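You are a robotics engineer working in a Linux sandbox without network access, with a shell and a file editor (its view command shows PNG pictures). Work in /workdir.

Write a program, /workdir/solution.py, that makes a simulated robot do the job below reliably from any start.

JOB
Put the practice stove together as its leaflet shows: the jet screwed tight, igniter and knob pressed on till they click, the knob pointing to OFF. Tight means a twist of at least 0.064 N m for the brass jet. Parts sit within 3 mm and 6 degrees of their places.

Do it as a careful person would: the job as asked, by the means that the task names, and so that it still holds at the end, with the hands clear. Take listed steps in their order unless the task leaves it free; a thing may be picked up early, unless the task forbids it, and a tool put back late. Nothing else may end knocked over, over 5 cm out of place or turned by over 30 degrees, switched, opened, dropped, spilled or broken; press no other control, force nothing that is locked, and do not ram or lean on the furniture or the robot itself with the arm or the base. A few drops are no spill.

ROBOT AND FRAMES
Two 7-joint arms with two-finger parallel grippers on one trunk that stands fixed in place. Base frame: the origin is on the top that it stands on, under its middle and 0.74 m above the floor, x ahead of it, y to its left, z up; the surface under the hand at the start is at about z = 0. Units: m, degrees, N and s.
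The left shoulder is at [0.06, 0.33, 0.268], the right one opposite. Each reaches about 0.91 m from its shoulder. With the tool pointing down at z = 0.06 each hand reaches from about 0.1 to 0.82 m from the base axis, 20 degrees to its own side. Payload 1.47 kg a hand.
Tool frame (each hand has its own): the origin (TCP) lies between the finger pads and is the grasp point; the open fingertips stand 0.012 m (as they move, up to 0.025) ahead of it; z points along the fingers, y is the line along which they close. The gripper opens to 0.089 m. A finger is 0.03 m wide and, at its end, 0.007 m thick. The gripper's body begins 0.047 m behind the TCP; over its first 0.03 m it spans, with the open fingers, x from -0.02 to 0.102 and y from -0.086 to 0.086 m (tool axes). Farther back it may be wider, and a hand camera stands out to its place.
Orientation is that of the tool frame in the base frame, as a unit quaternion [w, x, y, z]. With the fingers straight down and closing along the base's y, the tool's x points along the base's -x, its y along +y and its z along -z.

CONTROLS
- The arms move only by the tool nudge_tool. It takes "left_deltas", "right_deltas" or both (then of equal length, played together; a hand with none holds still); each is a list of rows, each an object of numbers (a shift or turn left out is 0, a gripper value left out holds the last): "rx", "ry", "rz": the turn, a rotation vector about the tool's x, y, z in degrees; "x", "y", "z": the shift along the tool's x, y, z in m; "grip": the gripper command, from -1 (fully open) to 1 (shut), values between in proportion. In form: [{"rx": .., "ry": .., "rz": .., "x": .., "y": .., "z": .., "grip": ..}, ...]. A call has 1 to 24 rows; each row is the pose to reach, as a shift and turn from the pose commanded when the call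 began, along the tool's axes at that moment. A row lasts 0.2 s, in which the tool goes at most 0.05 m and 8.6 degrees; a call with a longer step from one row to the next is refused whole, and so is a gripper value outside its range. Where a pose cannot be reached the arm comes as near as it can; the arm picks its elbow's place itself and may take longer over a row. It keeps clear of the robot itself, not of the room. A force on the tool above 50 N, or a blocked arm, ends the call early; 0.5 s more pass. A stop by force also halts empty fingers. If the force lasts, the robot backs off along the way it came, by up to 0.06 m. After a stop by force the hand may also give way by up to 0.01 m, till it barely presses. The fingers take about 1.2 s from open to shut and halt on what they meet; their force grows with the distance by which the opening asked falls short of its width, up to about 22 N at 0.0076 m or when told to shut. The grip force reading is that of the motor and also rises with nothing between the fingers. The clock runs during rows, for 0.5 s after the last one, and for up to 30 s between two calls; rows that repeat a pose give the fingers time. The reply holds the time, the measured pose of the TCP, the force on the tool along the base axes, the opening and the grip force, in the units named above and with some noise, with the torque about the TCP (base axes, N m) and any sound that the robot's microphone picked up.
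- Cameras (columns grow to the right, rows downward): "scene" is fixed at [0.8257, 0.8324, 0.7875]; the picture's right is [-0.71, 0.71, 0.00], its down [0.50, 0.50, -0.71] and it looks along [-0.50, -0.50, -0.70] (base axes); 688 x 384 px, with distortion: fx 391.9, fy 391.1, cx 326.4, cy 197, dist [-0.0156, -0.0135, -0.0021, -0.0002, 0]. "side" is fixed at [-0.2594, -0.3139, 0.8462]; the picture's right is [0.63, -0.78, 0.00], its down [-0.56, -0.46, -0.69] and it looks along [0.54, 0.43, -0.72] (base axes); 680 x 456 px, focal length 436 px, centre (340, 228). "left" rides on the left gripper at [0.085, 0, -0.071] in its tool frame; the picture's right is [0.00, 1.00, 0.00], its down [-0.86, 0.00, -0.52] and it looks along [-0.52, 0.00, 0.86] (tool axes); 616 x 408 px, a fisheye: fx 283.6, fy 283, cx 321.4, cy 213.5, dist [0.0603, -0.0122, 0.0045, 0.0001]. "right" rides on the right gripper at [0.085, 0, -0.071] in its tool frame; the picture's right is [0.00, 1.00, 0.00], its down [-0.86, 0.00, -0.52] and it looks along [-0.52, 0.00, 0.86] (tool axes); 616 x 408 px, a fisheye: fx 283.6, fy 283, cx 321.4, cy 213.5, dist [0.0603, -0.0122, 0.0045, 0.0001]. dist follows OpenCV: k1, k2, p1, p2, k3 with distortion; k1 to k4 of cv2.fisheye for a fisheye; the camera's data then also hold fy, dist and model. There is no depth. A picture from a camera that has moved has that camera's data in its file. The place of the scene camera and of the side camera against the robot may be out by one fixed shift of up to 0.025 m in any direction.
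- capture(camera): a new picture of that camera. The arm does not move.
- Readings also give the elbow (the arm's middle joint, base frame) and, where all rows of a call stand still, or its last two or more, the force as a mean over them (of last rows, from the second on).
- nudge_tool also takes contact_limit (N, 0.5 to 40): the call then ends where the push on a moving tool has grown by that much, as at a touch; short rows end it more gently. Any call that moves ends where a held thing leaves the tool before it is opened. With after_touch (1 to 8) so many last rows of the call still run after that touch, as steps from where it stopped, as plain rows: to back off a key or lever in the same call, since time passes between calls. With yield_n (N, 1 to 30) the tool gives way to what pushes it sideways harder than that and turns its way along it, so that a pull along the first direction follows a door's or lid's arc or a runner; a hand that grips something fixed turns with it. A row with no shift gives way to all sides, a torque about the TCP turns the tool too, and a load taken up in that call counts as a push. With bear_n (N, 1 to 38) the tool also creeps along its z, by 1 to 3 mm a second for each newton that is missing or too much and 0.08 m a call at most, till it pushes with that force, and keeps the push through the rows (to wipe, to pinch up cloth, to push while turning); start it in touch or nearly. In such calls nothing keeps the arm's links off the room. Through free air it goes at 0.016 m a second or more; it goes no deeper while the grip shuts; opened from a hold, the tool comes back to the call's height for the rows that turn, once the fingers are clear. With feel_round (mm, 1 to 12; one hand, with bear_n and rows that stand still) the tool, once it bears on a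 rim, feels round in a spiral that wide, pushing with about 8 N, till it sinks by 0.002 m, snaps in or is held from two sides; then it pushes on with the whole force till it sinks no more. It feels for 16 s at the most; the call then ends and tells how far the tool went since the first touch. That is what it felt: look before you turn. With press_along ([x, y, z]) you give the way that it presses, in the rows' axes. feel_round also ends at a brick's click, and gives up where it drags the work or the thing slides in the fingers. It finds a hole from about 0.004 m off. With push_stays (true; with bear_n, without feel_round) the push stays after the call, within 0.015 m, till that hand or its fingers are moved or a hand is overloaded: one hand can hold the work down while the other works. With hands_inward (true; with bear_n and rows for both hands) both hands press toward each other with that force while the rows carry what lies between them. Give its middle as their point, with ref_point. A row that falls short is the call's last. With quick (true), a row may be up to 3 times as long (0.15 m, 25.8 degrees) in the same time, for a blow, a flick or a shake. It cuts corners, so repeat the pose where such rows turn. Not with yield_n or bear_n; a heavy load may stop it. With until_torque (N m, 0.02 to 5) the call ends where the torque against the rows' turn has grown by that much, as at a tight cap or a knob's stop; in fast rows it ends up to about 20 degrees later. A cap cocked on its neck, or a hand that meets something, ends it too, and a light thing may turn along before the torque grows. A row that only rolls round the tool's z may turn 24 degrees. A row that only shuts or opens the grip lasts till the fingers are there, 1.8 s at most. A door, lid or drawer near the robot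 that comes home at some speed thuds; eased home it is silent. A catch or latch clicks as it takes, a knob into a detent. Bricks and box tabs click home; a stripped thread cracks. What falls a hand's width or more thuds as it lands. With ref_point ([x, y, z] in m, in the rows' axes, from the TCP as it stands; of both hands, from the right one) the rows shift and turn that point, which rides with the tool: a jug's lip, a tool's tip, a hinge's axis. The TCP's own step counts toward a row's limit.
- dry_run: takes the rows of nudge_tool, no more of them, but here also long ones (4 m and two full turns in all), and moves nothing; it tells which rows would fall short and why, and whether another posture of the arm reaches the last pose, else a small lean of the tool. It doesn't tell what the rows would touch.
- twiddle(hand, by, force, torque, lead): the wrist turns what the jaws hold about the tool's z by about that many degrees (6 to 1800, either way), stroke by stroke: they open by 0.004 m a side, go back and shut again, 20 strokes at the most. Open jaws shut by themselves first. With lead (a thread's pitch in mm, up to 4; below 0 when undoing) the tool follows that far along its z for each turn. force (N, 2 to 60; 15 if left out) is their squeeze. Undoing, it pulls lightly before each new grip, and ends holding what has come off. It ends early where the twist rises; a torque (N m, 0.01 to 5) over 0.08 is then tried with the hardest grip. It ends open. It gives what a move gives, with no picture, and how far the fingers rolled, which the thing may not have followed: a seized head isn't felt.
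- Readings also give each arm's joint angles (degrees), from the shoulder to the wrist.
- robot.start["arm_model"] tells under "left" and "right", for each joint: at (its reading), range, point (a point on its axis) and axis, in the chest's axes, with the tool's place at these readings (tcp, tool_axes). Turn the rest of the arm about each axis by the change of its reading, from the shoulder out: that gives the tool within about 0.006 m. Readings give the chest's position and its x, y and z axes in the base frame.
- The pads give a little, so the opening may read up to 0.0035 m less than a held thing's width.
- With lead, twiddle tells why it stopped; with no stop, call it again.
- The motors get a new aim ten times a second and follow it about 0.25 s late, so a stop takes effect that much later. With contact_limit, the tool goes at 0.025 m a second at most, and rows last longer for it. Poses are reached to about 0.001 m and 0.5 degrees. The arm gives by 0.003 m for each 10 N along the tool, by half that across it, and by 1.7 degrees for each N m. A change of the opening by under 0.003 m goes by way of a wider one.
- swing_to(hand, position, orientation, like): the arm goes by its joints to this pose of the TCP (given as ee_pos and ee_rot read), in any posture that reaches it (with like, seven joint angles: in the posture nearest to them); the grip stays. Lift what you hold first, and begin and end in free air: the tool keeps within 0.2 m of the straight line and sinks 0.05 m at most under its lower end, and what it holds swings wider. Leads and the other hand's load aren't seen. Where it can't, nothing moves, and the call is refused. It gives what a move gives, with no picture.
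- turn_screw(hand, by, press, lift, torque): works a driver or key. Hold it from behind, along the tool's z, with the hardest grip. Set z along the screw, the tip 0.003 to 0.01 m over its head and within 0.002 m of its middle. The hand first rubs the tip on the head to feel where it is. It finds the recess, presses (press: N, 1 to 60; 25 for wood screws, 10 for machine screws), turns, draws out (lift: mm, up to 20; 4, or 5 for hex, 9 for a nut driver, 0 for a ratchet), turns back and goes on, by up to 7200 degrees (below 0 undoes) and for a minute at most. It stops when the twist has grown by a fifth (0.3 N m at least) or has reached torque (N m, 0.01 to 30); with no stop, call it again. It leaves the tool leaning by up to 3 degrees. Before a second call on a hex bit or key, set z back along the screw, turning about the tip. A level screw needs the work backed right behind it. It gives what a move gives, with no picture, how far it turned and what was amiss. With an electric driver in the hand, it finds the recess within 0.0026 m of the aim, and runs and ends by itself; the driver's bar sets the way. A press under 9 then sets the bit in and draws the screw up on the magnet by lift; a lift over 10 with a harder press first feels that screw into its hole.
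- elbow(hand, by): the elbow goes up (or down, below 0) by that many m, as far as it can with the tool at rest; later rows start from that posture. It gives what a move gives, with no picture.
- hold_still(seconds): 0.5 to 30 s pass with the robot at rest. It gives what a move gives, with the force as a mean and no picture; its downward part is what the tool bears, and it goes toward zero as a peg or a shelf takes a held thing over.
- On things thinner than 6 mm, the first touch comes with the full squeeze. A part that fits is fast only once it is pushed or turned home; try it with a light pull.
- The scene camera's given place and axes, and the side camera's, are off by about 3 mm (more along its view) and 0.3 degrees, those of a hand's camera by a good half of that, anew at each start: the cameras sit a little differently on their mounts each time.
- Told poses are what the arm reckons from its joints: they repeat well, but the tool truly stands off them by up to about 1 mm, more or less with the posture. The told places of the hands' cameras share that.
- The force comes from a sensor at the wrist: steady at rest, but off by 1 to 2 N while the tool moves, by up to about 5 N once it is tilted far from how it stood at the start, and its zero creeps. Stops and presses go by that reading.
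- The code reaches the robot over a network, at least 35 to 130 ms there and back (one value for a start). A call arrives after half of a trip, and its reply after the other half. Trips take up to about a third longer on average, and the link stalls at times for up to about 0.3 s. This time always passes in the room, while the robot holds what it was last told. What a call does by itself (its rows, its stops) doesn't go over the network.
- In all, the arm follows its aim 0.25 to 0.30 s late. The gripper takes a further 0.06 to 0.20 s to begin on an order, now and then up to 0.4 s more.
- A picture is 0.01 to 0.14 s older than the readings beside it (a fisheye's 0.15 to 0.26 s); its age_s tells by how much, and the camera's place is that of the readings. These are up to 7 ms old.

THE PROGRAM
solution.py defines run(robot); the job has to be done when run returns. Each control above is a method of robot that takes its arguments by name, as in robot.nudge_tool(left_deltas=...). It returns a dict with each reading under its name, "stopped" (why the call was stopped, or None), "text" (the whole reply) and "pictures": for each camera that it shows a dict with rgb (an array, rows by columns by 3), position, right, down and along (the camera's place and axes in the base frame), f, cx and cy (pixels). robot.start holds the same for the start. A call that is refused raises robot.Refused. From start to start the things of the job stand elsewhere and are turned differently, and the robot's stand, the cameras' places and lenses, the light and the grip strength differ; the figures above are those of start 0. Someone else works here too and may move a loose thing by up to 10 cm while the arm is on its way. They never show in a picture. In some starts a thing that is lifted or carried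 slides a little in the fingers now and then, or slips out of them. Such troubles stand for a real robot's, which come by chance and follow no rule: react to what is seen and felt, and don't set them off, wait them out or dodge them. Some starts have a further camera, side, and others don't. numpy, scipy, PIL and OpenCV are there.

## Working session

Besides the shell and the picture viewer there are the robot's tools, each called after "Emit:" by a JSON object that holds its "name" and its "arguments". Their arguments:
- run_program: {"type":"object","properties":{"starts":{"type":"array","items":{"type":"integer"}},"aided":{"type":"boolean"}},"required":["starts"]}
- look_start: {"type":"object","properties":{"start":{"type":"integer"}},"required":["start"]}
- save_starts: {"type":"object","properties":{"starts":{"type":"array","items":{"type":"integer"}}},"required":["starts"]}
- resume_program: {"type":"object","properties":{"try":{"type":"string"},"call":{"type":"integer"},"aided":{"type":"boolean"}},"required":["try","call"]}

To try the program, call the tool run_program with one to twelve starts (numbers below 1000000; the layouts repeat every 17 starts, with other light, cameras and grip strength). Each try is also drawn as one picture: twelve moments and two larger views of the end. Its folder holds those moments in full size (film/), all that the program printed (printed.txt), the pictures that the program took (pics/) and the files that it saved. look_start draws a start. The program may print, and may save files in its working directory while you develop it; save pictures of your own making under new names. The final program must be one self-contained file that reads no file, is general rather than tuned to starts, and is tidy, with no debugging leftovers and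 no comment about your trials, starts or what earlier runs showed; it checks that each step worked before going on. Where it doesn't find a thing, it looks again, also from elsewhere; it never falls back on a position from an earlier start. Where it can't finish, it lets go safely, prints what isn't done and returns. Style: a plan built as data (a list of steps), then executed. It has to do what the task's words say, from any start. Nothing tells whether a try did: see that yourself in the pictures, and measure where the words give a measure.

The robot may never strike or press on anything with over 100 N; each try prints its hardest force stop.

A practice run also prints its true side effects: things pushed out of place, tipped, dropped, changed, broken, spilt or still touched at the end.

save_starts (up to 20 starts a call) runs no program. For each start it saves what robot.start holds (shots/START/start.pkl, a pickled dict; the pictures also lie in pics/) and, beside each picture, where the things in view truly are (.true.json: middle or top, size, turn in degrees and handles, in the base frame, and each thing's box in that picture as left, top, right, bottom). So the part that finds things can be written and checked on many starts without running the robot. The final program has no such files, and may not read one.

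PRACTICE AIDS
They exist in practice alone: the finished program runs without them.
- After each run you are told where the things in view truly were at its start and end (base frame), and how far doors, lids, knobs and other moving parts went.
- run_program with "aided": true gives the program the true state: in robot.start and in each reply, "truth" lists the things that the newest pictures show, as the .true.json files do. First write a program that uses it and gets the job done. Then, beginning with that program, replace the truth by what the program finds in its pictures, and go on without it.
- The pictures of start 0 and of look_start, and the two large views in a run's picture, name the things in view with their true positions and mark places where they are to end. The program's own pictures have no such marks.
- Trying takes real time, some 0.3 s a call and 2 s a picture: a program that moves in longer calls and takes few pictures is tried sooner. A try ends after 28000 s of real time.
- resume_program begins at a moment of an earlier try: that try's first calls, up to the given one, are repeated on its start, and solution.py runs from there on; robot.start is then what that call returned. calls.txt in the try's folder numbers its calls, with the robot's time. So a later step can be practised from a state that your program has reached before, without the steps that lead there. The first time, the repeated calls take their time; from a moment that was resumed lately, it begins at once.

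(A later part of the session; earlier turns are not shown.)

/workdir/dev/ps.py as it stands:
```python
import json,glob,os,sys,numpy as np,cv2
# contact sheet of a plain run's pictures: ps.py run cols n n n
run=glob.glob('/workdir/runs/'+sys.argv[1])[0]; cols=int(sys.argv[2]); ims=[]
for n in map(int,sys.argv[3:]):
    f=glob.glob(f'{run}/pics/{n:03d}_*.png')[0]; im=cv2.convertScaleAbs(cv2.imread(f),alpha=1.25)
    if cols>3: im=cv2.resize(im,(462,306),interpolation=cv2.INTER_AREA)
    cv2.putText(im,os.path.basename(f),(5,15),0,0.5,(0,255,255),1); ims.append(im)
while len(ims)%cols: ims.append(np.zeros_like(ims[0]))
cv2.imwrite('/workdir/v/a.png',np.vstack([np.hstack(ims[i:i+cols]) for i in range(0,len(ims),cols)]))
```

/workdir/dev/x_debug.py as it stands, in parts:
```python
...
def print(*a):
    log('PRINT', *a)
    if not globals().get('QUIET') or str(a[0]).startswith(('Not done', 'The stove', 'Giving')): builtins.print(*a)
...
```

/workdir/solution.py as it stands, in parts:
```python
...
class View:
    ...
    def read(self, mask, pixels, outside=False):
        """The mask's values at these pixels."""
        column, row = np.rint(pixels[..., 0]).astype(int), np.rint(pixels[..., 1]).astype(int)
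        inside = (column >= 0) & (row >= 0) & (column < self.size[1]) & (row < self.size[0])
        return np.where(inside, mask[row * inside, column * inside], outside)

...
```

Emit:
{"name": "run_program", "arguments": {"starts": [108,109,110]}}

```text
start 108: the program ran to its end; ended at 1053 s after 660 calls; force stops 0; side effects: none; picture: runs/041_start108/film.png
truly, at the start (base frame, m): drip ring middle [0.447, 0.488, 0.007], turned -162.0 degrees; burner cup middle [0.27, 0.33, 0.018], turned 4.0 degrees; brass flame ring middle [0.186, 0.49, 0.009], turned 176.0 degrees; flame ring cover middle [0.352, -0.219, 0.006], turned 119.0 degrees; brass crown middle [0.097, -0.149, 0.011], turned 90.0 degrees; crown cap middle [0.187, -0.22, 0.007], turned 148.0 degrees; pan prong middle [0.488, -0.155, 0.044], turned -175.0 degrees; pan prong middle [0.493, -0.204, 0.044], turned -175.0 degrees; pan prong middle [0.497, -0.254, 0.044], turned -175.0 degrees; pan prong middle [0.501, -0.304, 0.044], turned -175.0 degrees; brass jet middle [0.471, 0.143, 0.008], turned 39.0 degrees; spark igniter middle [0.34, 0.328, 0.017], turned 177.0 degrees; stove knob middle [0.184, -0.143, 0.014], turned 178.0 degrees; practice stove middle [0.32, 0.074, 0.047], turned -90.0 degrees; stove leaflet middle [0.63, 0.105, 0.133], turned -90.0 degrees; prong holder middle [0.489, -0.23, 0.018], turned -85.0 degrees
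truly, at the end (base frame, m): drip ring middle [0.32, 0.13, 0.077], turned -163.0 degrees; burner cup middle [0.327, 0.13, 0.088], turned -90.0 degrees; brass flame ring middle [0.32, 0.13, 0.097], turned -152.0 degrees; flame ring cover middle [0.319, 0.129, 0.106], turned 149.0 degrees; brass crown middle [0.321, 0.13, 0.11], turned 118.0 degrees; crown cap middle [0.321, 0.13, 0.122], turned 113.0 degrees; pan prong middle [0.376, 0.187, 0.106], turned 45.0 degrees; pan prong middle [0.263, 0.187, 0.107], turned 135.0 degrees; pan prong middle [0.377, 0.073, 0.106], turned -45.0 degrees; pan prong middle [0.263, 0.073, 0.106], turned -135.0 degrees; spark igniter middle [0.373, 0.13, 0.087], turned 150.0 degrees; stove knob middle [0.32, -0.02, 0.086], turned -90.0 degrees; prong holder middle [0.488, -0.23, 0.018], turned -85.0 degrees
The stove is put together.

start 109: the program ran to its end; ended at 877 s after 566 calls; force stops 0; side effects: none; picture: runs/041_start109/film.png
truly, at the start (base frame, m): drip ring middle [0.558, 0.414, 0.007], turned -58.0 degrees; burner cup middle [0.362, 0.238, 0.018], turned 96.0 degrees; brass flame ring middle [0.211, 0.452, 0.009], turned 153.0 degrees; flame ring cover middle [0.009, -0.188, 0.006], turned -99.0 degrees; brass crown middle [0.381, -0.416, 0.011], turned 25.0 degrees; crown cap middle [0.225, -0.261, 0.007], turned -8.0 degrees; pan prong middle [0.499, -0.264, 0.044], turned -178.0 degrees; pan prong middle [0.501, -0.314, 0.044], turned -178.0 degrees; pan prong middle [0.502, -0.364, 0.044], turned -178.0 degrees; pan prong middle [0.504, -0.414, 0.044], turned -178.0 degrees; brass jet middle [0.46, 0.123, 0.008], turned 83.0 degrees; spark igniter middle [0.205, 0.275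, 0.017], turned -135.0 degrees; stove knob middle [0.261, -0.347, 0.014], turned -134.0 degrees; stove leaflet middle [0.632, 0.003, 0.133], turned -89.0 degrees; prong holder middle [0.495, -0.339, 0.018], turned -88.0 degrees; practice stove middle [0.32, -0.025, 0.047], turned -90.0 degrees
truly, at the end (base frame, m): drip ring middle [0.32, 0.031, 0.077], turned -89.0 degrees; burner cup middle [0.327, 0.029, 0.088], turned -90.0 degrees; brass flame ring middle [0.32, 0.029, 0.097], turned 33.0 degrees; flame ring cover middle [0.32, 0.03, 0.106], turned 141.0 degrees; brass crown middle [0.32, 0.03, 0.11], turned 145.0 degrees; crown cap middle [0.32, 0.029, 0.122], turned 23.0 degrees; pan prong middle [0.376, 0.087, 0.106], turned 45.0 degrees; pan prong middle [0.263, 0.087, 0.107], turned 135.0 degrees; pan prong middle [0.377, -0.027, 0.106], turned -45.0 degrees; pan prong middle [0.263, -0.027, 0.106], turned -135.0 degrees; brass jet middle [0.32, 0.03, 0.078], turned 120.0 degrees; spark igniter middle [0.373, 0.03, 0.087], turned -165.0 degrees; stove knob middle [0.32, -0.12, 0.086], turned -90.0 degrees; prong holder middle [0.494, -0.339, 0.018], turned -88.0 degrees
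The stove is put together.

start 110: the program ran to its end; ended at 989 s after 641 calls; force stops 0; side effects: none; picture: runs/041_start110/film.png
truly, at the start (base frame, m): drip ring middle [0.456, 0.404, 0.007], turned -73.0 degrees; burner cup middle [0.261, 0.285, 0.018], turned -9.0 degrees; brass flame ring middle [0.233, 0.485, 0.009], turned 163.0 degrees; flame ring cover middle [0.312, -0.233, 0.006], turned -74.0 degrees; brass crown middle [0.322, -0.44, 0.011], turned 151.0 degrees; crown cap middle [0.201, -0.334, 0.007], turned 107.0 degrees; pan prong middle [0.458, -0.233, 0.044], turned -150.0 degrees; pan prong middle [0.484, -0.276, 0.044], turned -150.0 degrees; pan prong middle [0.509, -0.319, 0.044], turned -150.0 degrees; pan prong middle [0.534, -0.363, 0.044], turned -150.0 degrees; brass jet middle [0.12, -0.015, 0.008], turned 95.0 degrees; spark igniter middle [0.122, 0.103, 0.017], turned 69.0 degrees; stove knob middle [0.098, -0.196, 0.014], turned 56.0 degrees; practice stove middle [0.27, 0.024, 0.047], turned -90.0 degrees; prong holder middle [0.491, -0.301, 0.018], turned -60.0 degrees; stove leaflet middle [0.554, 0.051, 0.133], turned -90.0 degrees
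truly, at the end (base frame, m): drip ring middle [0.27, 0.08, 0.077], turned -105.0 degrees; burner cup middle [0.276, 0.08, 0.088], turned -89.0 degrees; brass flame ring middle [0.27, 0.08, 0.097], turned 43.0 degrees; flame ring cover middle [0.27, 0.08, 0.106], turned -15.0 degrees; brass crown middle [0.269, 0.08, 0.11], turned -120.0 degrees; crown cap middle [0.27, 0.08, 0.122], turned 108.0 degrees; pan prong middle [0.327, 0.137, 0.106], turned 45.0 degrees; pan prong middle [0.213, 0.136, 0.106], turned 135.0 degrees; pan prong middle [0.214, 0.023, 0.106], turned -135.0 degrees; pan prong middle [0.327, 0.023, 0.106], turned -45.0 degrees; brass jet middle [0.27, 0.08, 0.078], turned 121.0 degrees; spark igniter middle [0.323, 0.08, 0.087], turned 39.0 degrees; stove knob middle [0.27, -0.07, 0.086], turned -90.0 degrees; prong holder middle [0.489, -0.302, 0.018], turned -60.0 degrees
The stove is put together.
```

```bash
uptime; ps aux --sort=-%cpu | head -5 | cut -c1-150; cd /workdir; cmp solution.py dev/solution_041.py && echo same; for r in runs/041_start* runs/038_start100 runs/038_start107; do echo $r $(stat -c %y $r/film.png | cut -c12-19) $(ls -tr $r/pics | head -1 | xargs -I{} stat -c %y $r/pics/{} | cut -c12-19); done; df -h /workdir | tail -1
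```

```text
 16:38:35 up 21:55,  0 users,  load average: 0.42, 0.20, 0.20
USER       PID %CPU %MEM    VSZ   RSS TTY      STAT START   TIME COMMAND
root     13504  0.7  0.0      0     0 ?        I    16:38   0:00 [kworker/0:2-virtio_vsock]
root         1  0.4  0.3  68336 15664 ?        S<Ll Dec23   6:13 /process_api --firecracker-init --addr 0.0.0.0:2024 --max-ws-buffer-size 32768 --bloc
root      4066  0.3  0.0      0     0 ?        I    Dec23   4:09 [kdamond.0]
same
runs/041_start108 00:00:00 00:00:00
runs/041_start109 00:00:00 00:00:00
runs/041_start110 00:00:00 00:00:00
runs/038_start100 00:00:00 00:00:00
runs/038_start107 00:00:00 00:00:00
/dev/vda        252G   12G   70G  15% /
```

View /workdir/runs/041_start108/film.png

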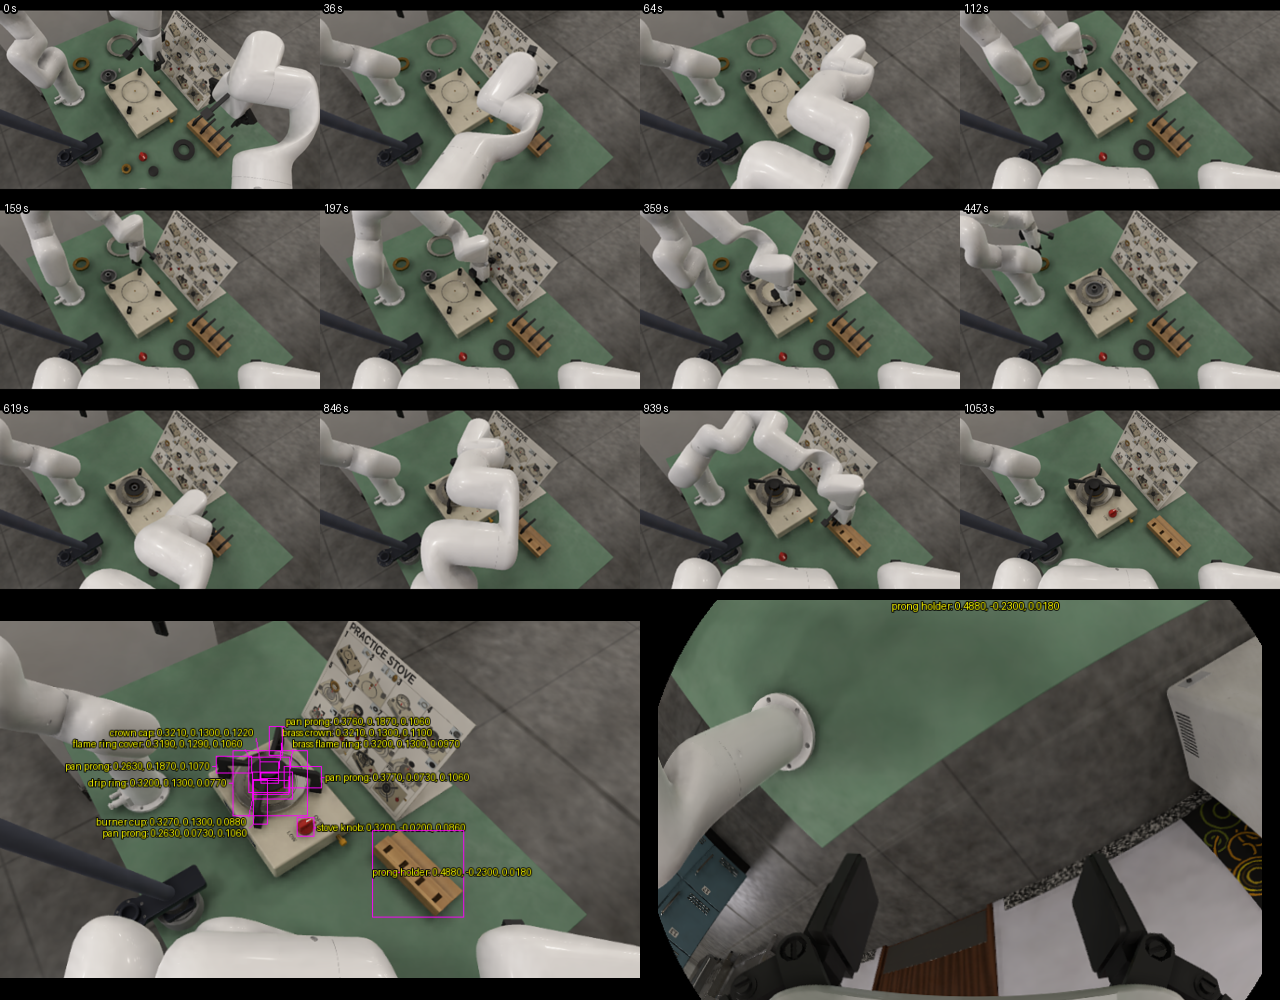

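Emit:
{"name": "run_program", "arguments": {"starts": [111,112,113,114,115,116,117]}}

```text
start 111: the program ran to its end; ended at 886 s after 574 calls; force stops 0; side effects: none; picture: runs/042_start111/film.png
truly, at the start (base frame, m): drip ring middle [0.464, 0.519, 0.007], turned -164.0 degrees; burner cup middle [0.276, 0.36, 0.018], turned -14.0 degrees; brass flame ring middle [0.165, 0.484, 0.009], turned 2.0 degrees; flame ring cover middle [0.076, -0.134, 0.006], turned 0.0 degrees; brass crown middle [0.379, -0.17, 0.011], turned -141.0 degrees; crown cap middle [0.302, -0.283, 0.007], turned 114.0 degrees; pan prong middle [0.523, -0.172, 0.044], turned 176.0 degrees; pan prong middle [0.52, -0.222, 0.044], turned 176.0 degrees; pan prong middle [0.517, -0.272, 0.044], turned 176.0 degrees; pan prong middle [0.513, -0.322, 0.044], turned 176.0 degrees; brass jet middle [0.133, 0.198, 0.008], turned -57.0 degrees; spark igniter middle [0.308, 0.273, 0.017], turned 143.0 degrees; stove knob middle [0.175, -0.18, 0.014], turned 9.0 degrees; prong holder middle [0.512, -0.246, 0.018], turned -94.0 degrees; practice stove middle [0.32, 0.074, 0.047], turned -90.0 degrees; stove leaflet middle [0.614, 0.107, 0.133], turned -86.0 degrees
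truly, at the end (base frame, m): drip ring middle [0.319, 0.13, 0.077], turned 108.0 degrees; burner cup middle [0.328, 0.13, 0.088], turned -90.0 degrees; brass flame ring middle [0.321, 0.13, 0.097], turned 33.0 degrees; flame ring cover middle [0.321, 0.131, 0.106], turned 60.0 degrees; brass crown middle [0.321, 0.13, 0.11], turned -111.0 degrees; crown cap middle [0.322, 0.13, 0.122], turned 144.0 degrees; pan prong middle [0.377, 0.187, 0.106], turned 45.0 degrees; pan prong middle [0.263, 0.186, 0.106], turned 135.0 degrees; pan prong middle [0.377, 0.073, 0.107], turned -45.0 degrees; pan prong middle [0.263, 0.073, 0.106], turned -135.0 degrees; spark igniter middle [0.373, 0.13, 0.087], turned 114.0 degrees; stove knob middle [0.32, -0.02, 0.086], turned -90.0 degrees; prong holder middle [0.51, -0.246, 0.018], turned -94.0 degrees
The stove is put together.

start 112: the program ran to its end; ended at 928 s after 567 calls; force stops 0; side effects: none; picture: runs/042_start112/film.png
truly, at the start (base frame, m): drip ring middle [0.543, 0.405, 0.007], turned 154.0 degrees; burner cup middle [0.262, 0.228, 0.018], turned -127.0 degrees; brass flame ring middle [0.233, 0.45, 0.009], turned -126.0 degrees; flame ring cover middle [0.353, -0.406, 0.006], turned -147.0 degrees; brass crown middle [0.564, -0.506, 0.011], turned -1.0 degrees; crown cap middle [0.151, -0.039, 0.007], turned 114.0 degrees; pan prong middle [0.52, -0.281, 0.044], turned 180.0 degrees; pan prong middle [0.52, -0.331, 0.044], turned 180.0 degrees; pan prong middle [0.52, -0.381, 0.044], turned 180.0 degrees; pan prong middle [0.519, -0.431, 0.044], turned 180.0 degrees; brass jet middle [0.353, 0.333, 0.008], turned -153.0 degrees; spark igniter middle [0.426, 0.18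, 0.017], turned 46.0 degrees; stove knob middle [0.41, -0.26, 0.014], turned -175.0 degrees; stove leaflet middle [0.602, -0.017, 0.133], turned -83.0 degrees; practice stove middle [0.32, -0.025, 0.047], turned -90.0 degrees; prong holder middle [0.513, -0.356, 0.018], turned -90.0 degrees
truly, at the end (base frame, m): drip ring middle [0.32, 0.03, 0.077], turned 97.0 degrees; burner cup middle [0.328, 0.03, 0.088], turned -89.0 degrees; brass flame ring middle [0.32, 0.03, 0.097], turned 114.0 degrees; flame ring cover middle [0.32, 0.031, 0.106], turned -86.0 degrees; brass crown middle [0.32, 0.03, 0.11], turned 92.0 degrees; crown cap middle [0.32, 0.03, 0.122], turned 114.0 degrees; pan prong middle [0.377, 0.087, 0.106], turned 45.0 degrees; pan prong middle [0.264, 0.087, 0.106], turned 135.0 degrees; pan prong middle [0.377, -0.026, 0.106], turned -45.0 degrees; pan prong middle [0.263, -0.027, 0.106], turned -135.0 degrees; brass jet middle [0.32, 0.03, 0.078], turned 120.0 degrees; spark igniter middle [0.373, 0.03, 0.087], turned 76.0 degrees; stove knob middle [0.32, -0.12, 0.086], turned -90.0 degrees; prong holder middle [0.511, -0.356, 0.018], turned -90.0 degrees
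crown: it slipped out of the fingers
The stove is put together.

start 113: the program ran to its end; ended at 982 s after 643 calls; force stops 0; side effects: none; picture: runs/042_start113/film.png
truly, at the start (base frame, m): drip ring middle [0.577, 0.613, 0.007], turned 92.0 degrees; burner cup middle [0.062, 0.504, 0.018], turned 107.0 degrees; brass flame ring middle [0.337, 0.481, 0.009], turned 82.0 degrees; flame ring cover middle [0.253, -0.068, 0.006], turned 13.0 degrees; brass crown middle [0.459, -0.303, 0.011], turned -64.0 degrees; crown cap middle [0.144, -0.142, 0.007], turned 148.0 degrees; pan prong middle [0.529, -0.072, 0.044], turned 168.0 degrees; pan prong middle [0.518, -0.121, 0.044], turned 168.0 degrees; pan prong middle [0.507, -0.17, 0.044], turned 168.0 degrees; pan prong middle [0.496, -0.219, 0.044], turned 168.0 degrees; brass jet middle [0.129, 0.152, 0.008], turned -3.0 degrees; spark igniter middle [0.415, 0.372, 0.017], turned -141.0 degrees; stove knob middle [0.109, 0.039, 0.014], turned 70.0 degrees; practice stove middle [0.32, 0.174, 0.047], turned -90.0 degrees; stove leaflet middle [0.588, 0.227, 0.133], turned -90.0 degrees; prong holder middle [0.506, -0.144, 0.018], turned -102.0 degrees
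truly, at the end (base frame, m): drip ring middle [0.32, 0.231, 0.077], turned 91.0 degrees; burner cup middle [0.328, 0.229, 0.088], turned -90.0 degrees; brass flame ring middle [0.321, 0.229, 0.097], turned -10.0 degrees; flame ring cover middle [0.32, 0.23, 0.106], turned 15.0 degrees; brass crown middle [0.321, 0.23, 0.11], turned -33.0 degrees; crown cap middle [0.32, 0.23, 0.122], turned -152.0 degrees; pan prong middle [0.377, 0.287, 0.106], turned 45.0 degrees; pan prong middle [0.377, 0.173, 0.106], turned -45.0 degrees; pan prong middle [0.264, 0.287, 0.106], turned 135.0 degrees; pan prong middle [0.264, 0.173, 0.106], turned -135.0 degrees; brass jet middle [0.32, 0.23, 0.078], turned -61.0 degrees; spark igniter middle [0.373, 0.23, 0.087], turned -142.0 degrees; stove knob middle [0.32, 0.08, 0.086], turned -90.0 degrees; practice stove middle [0.32, 0.174, 0.047], turned -90.0 degrees; stove leaflet middle [0.588, 0.227, 0.133], turned -90.0 degrees
The stove is put together.

start 114: the program ran to its end; ended at 920 s after 600 calls; force stops 0; side effects: none; picture: runs/042_start114/film.png
truly, at the start (base frame, m): drip ring middle [0.573, 0.374, 0.007], turned 96.0 degrees; burner cup middle [0.31, 0.272, 0.018], turned 171.0 degrees; brass flame ring middle [0.333, 0.412, 0.009], turned 5.0 degrees; flame ring cover middle [0.362, -0.276, 0.006], turned -74.0 degrees; brass crown middle [0.129, -0.137, 0.011], turned 38.0 degrees; crown cap middle [0.189, -0.253, 0.007], turned 173.0 degrees; pan prong middle [0.536, -0.27, 0.044], turned -158.0 degrees; pan prong middle [0.555, -0.316, 0.044], turned -158.0 degrees; pan prong middle [0.573, -0.363, 0.044], turned -158.0 degrees; pan prong middle [0.592, -0.409, 0.044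], turned -158.0 degrees; brass jet middle [0.197, 0.201, 0.008], turned 65.0 degrees; spark igniter middle [0.497, 0.128, 0.017], turned 61.0 degrees; stove knob middle [0.271, -0.407, 0.014], turned 73.0 degrees; stove leaflet middle [0.636, 0.026, 0.133], turned -90.0 degrees; practice stove middle [0.32, -0.026, 0.047], turned -90.0 degrees; prong holder middle [0.558, -0.342, 0.018], turned -68.0 degrees
truly, at the end (base frame, m): drip ring middle [0.32, 0.03, 0.077], turned 5.0 degrees; burner cup middle [0.327, 0.03, 0.088], turned -90.0 degrees; brass flame ring middle [0.319, 0.03, 0.097], turned -55.0 degrees; flame ring cover middle [0.319, 0.031, 0.106], turned 16.0 degrees; brass crown middle [0.32, 0.03, 0.11], turned 68.0 degrees; crown cap middle [0.321, 0.03, 0.122], turned 83.0 degrees; pan prong middle [0.376, 0.087, 0.106], turned 45.0 degrees; pan prong middle [0.263, 0.087, 0.106], turned 135.0 degrees; pan prong middle [0.263, -0.027, 0.106], turned -135.0 degrees; pan prong middle [0.377, -0.027, 0.106], turned -45.0 degrees; brass jet middle [0.32, 0.03, 0.078], turned 59.0 degrees; spark igniter middle [0.373, 0.03, 0.087], turned 31.0 degrees; stove knob middle [0.32, -0.12, 0.086], turned -90.0 degrees; prong holder middle [0.557, -0.342, 0.018], turned -68.0 degrees
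drip ring: it is not where it was
drip ring: it slipped out of the fingers
The stove is put together.

start 115: the program ran to its end; ended at 1031 s after 656 calls; force stops 0; side effects: none; picture: runs/042_start115/film.png
truly, at the start (base frame, m): drip ring middle [0.533, 0.459, 0.007], turned -14.0 degrees; burner cup middle [0.327, 0.336, 0.018], turned 13.0 degrees; brass flame ring middle [0.284, 0.503, 0.009], turned 92.0 degrees; flame ring cover middle [0.35, -0.19, 0.006], turned -85.0 degrees; brass crown middle [0.116, -0.076, 0.011], turned -72.0 degrees; crown cap middle [0.225, -0.346, 0.007], turned -176.0 degrees; pan prong middle [0.498, -0.171, 0.044], turned -178.0 degrees; pan prong middle [0.5, -0.221, 0.044], turned -178.0 degrees; pan prong middle [0.502, -0.271, 0.044], turned -178.0 degrees; pan prong middle [0.505, -0.321, 0.044], turned -178.0 degrees; brass jet middle [0.233, 0.41, 0.008], turned 130.0 degrees; spark igniter middle [0.148, 0.392, 0.017], turned -140.0 degrees; stove knob middle [0.068, -0.159, 0.014], turned 71.0 degrees; practice stove middle [0.32, 0.074, 0.047], turned -90.0 degrees; prong holder middle [0.495, -0.246, 0.018], turned -88.0 degrees; stove leaflet middle [0.622, 0.095, 0.133], turned -92.0 degrees
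truly, at the end (base frame, m): drip ring middle [0.32, 0.13, 0.077], turned -11.0 degrees; burner cup middle [0.328, 0.129, 0.088], turned -91.0 degrees; brass flame ring middle [0.32, 0.129, 0.097], turned 2.0 degrees; flame ring cover middle [0.32, 0.13, 0.106], turned -55.0 degrees; brass crown middle [0.32, 0.129, 0.11], turned -43.0 degrees; crown cap middle [0.319, 0.129, 0.122], turned 154.0 degrees; pan prong middle [0.377, 0.187, 0.106], turned 45.0 degrees; pan prong middle [0.263, 0.187, 0.106], turned 135.0 degrees; pan prong middle [0.377, 0.073, 0.106], turned -45.0 degrees; pan prong middle [0.263, 0.073, 0.106], turned -135.0 degrees; brass jet middle [0.32, 0.13, 0.078], turned 60.0 degrees; spark igniter middle [0.373, 0.13, 0.087], turned -77.0 degrees; stove knob middle [0.32, -0.02, 0.086], turned -90.0 degrees; prong holder middle [0.494, -0.246, 0.018], turned -88.0 degrees
burner cup: it slipped out of the fingers
The stove is put together.

start 116: the program ran to its end; ended at 901 s after 565 calls; force stops 0; side effects: none; picture: runs/042_start116/film.png
truly, at the start (base frame, m): drip ring middle [0.576, 0.38, 0.007], turned -74.0 degrees; burner cup middle [0.287, 0.283, 0.018], turned -45.0 degrees; brass flame ring middle [0.166, 0.469, 0.009], turned -118.0 degrees; flame ring cover middle [0.342, -0.277, 0.006], turned 62.0 degrees; brass crown middle [0.497, -0.124, 0.011], turned -116.0 degrees; crown cap middle [0.192, -0.293, 0.007], turned 90.0 degrees; pan prong middle [0.518, -0.258, 0.044], turned -176.0 degrees; pan prong middle [0.521, -0.308, 0.044], turned -176.0 degrees; pan prong middle [0.524, -0.358, 0.044], turned -176.0 degrees; pan prong middle [0.528, -0.407, 0.044], turned -176.0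 degrees; brass jet middle [0.462, 0.142, 0.008], turned 146.0 degrees; spark igniter middle [0.478, -0.06, 0.017], turned -67.0 degrees; stove knob middle [0.138, 0.028, 0.014], turned -141.0 degrees; practice stove middle [0.32, -0.026, 0.047], turned -90.0 degrees; stove leaflet middle [0.64, 0.017, 0.133], turned -90.0 degrees; prong holder middle [0.516, -0.333, 0.018], turned -86.0 degrees
truly, at the end (base frame, m): drip ring middle [0.32, 0.03, 0.077], turned -106.0 degrees; burner cup middle [0.329, 0.03, 0.088], turned -90.0 degrees; brass flame ring middle [0.321, 0.03, 0.097], turned -118.0 degrees; flame ring cover middle [0.32, 0.031, 0.106], turned 152.0 degrees; brass crown middle [0.321, 0.03, 0.11], turned -146.0 degrees; crown cap middle [0.32, 0.03, 0.122], turned 121.0 degrees; pan prong middle [0.377, 0.087, 0.107], turned 45.0 degrees; pan prong middle [0.263, 0.087, 0.106], turned 135.0 degrees; pan prong middle [0.377, -0.027, 0.106], turned -45.0 degrees; pan prong middle [0.263, -0.027, 0.106], turned -135.0 degrees; spark igniter middle [0.373, 0.03, 0.087], turned -69.0 degrees; stove knob middle [0.32, -0.12, 0.086], turned -90.0 degrees; prong holder middle [0.515, -0.333, 0.018], turned -86.0 degrees
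The stove is put together.

start 117: the program ran to its end; ended at 2036 s after 1168 calls; force stops 0; side effects: none; picture: runs/042_start117/film.png
truly, at the start (base frame, m): drip ring middle [0.447, 0.526, 0.007], turned -74.0 degrees; burner cup middle [0.293, 0.313, 0.018], turned 3.0 degrees; brass flame ring middle [0.172, 0.493, 0.009], turned -98.0 degrees; flame ring cover middle [0.297, -0.175, 0.006], turned -90.0 degrees; brass crown middle [0.089, -0.195, 0.011], turned 30.0 degrees; crown cap middle [0.329, -0.302, 0.007], turned -78.0 degrees; pan prong middle [0.521, -0.176, 0.044], turned 170.0 degrees; pan prong middle [0.512, -0.225, 0.044], turned 170.0 degrees; pan prong middle [0.503, -0.274, 0.044], turned 170.0 degrees; pan prong middle [0.494, -0.323, 0.044], turned 170.0 degrees; brass jet middle [0.484, 0.256, 0.008], turned 74.0 degrees; spark igniter middle [0.161, -0.007, 0.017], turned 18.0 degrees; stove knob middle [0.18, -0.15, 0.014], turned 6.0 degrees; practice stove middle [0.32, 0.074, 0.047], turned -90.0 degrees; prong holder middle [0.502, -0.249, 0.018], turned -100.0 degrees; stove leaflet middle [0.629, 0.1, 0.133], turned -90.0 degrees
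truly, at the end (base frame, m): drip ring middle [0.32, 0.131, 0.077], turned -108.0 degrees; burner cup middle [0.328, 0.13, 0.088], turned -90.0 degrees; brass flame ring middle [0.321, 0.13, 0.097], turned -67.0 degrees; flame ring cover middle [0.32, 0.13, 0.106], turned -120.0 degrees; brass crown middle [0.32, 0.13, 0.11], turned -30.0 degrees; crown cap middle [0.35, -0.111, 0.007], turned -69.0 degrees; pan prong middle [0.521, -0.176, 0.044], turned 170.0 degrees; pan prong middle [0.512, -0.225, 0.044], turned 170.0 degrees; pan prong middle [0.503, -0.274, 0.044], turned 170.0 degrees; pan prong middle [0.494, -0.323, 0.044], turned 170.0 degrees; brass jet middle [0.32, 0.13, 0.078], turned 60.0 degrees; spark igniter middle [0.373, 0.13, 0.087], turned -13.0 degrees; stove knob middle [0.18, -0.15, 0.014], turned 6.0 degrees; prong holder middle [0.502, -0.249, 0.018], turned -100.0 degrees
igniter: it does not click
igniter: neither hand can get at it as it seems to lie
crown cap: it slipped out of the fingers
crown cap: it slipped out of the fingers
crown cap: the fingers did not get down to it
crown cap: the fingers did not get down to it
crown cap: the fingers did not get down to it
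crown cap: the fingers did not get down to it
crown cap: the fingers did not get down to it
crown cap: the fingers did not get down to it
crown cap: the fingers did not get down to it
crown cap: the fingers did not get down to it
crown cap: the fingers did not get down to it
crown cap: the fingers did not get down to it
crown cap: neither hand can get at it as it seems to lie
crown cap: the fingers did not get down to it
crown cap: the fingers did not get down to it
crown cap: the fingers did not get down to it
crown cap: the fingers did not get down to it
crown cap: the fingers did not get down to it
crown cap: the fingers did not get down to it
Giving up: the crown cap could not be put in place
Not done: crown cap, pan prong 1, pan prong 2, pan prong 3, pan prong 4, knob
```

```bash
cd /workdir; cmp solution.py dev/solution_041.py && cmp solution.py runs/042_start117/solution.py && echo same; cd dev; L=$(ls ../runs/042_start117/pics | grep png | grep -v ^000 | cut -d_ -f1 | sort -n); echo $L | wc -w; python3 ps.py 042_start117 4 $(echo "$L" | tail -n 96 | awk 'NR%6==1'); grep -nE "open\(|pickle|truth|start [0-9]" ../solution.py | head
```

```text
same
229
```

View /workdir/v/a.png

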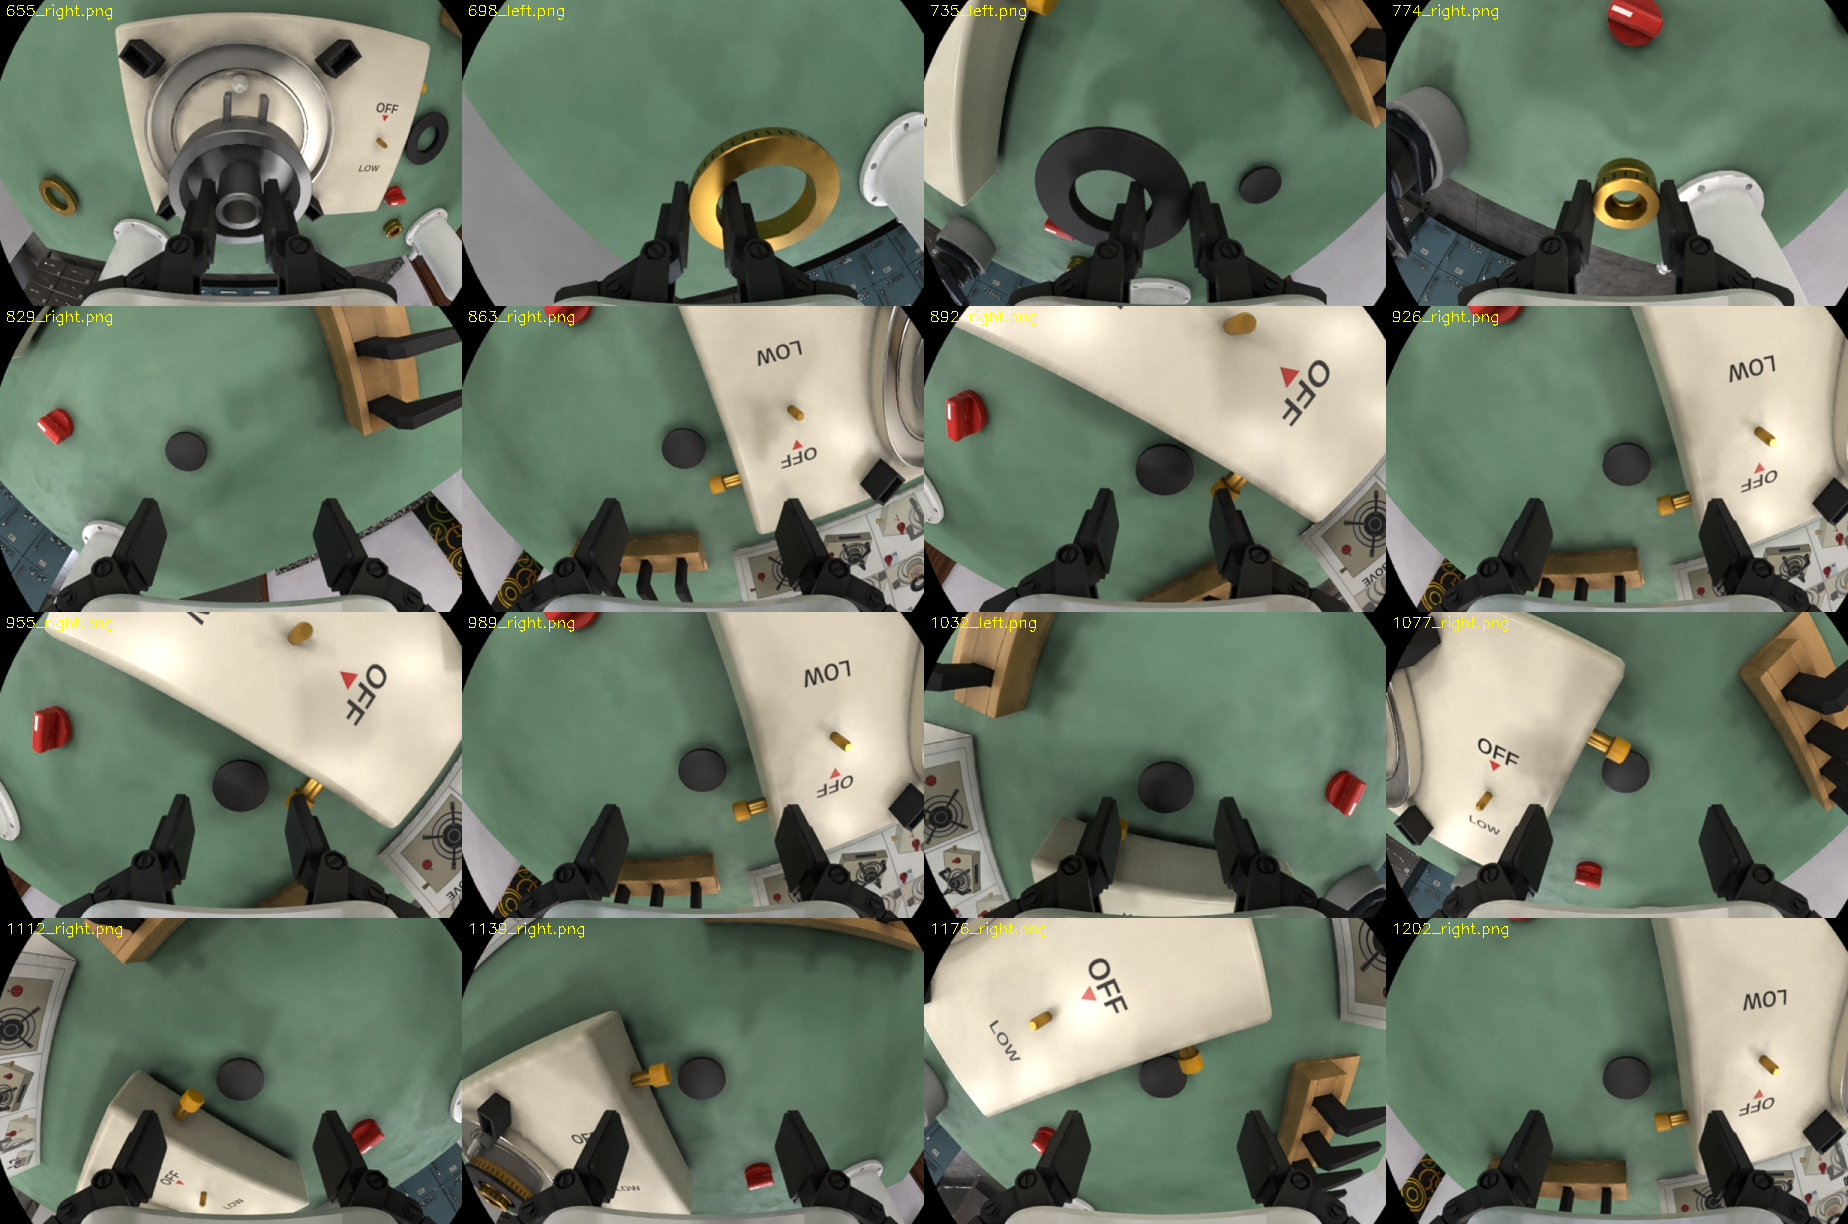

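```bash
cd /workdir && cmp solution.py dev/solution_041.py && echo identical && python3 -c "import ast;ast.parse(open('solution.py').read());print('parses')" && wc -l solution.py && grep -nE "open\(|pickle|truth|imwrite|np\.load|imread" solution.py | head
```

```text
identical
parses
2167 solution.py
```

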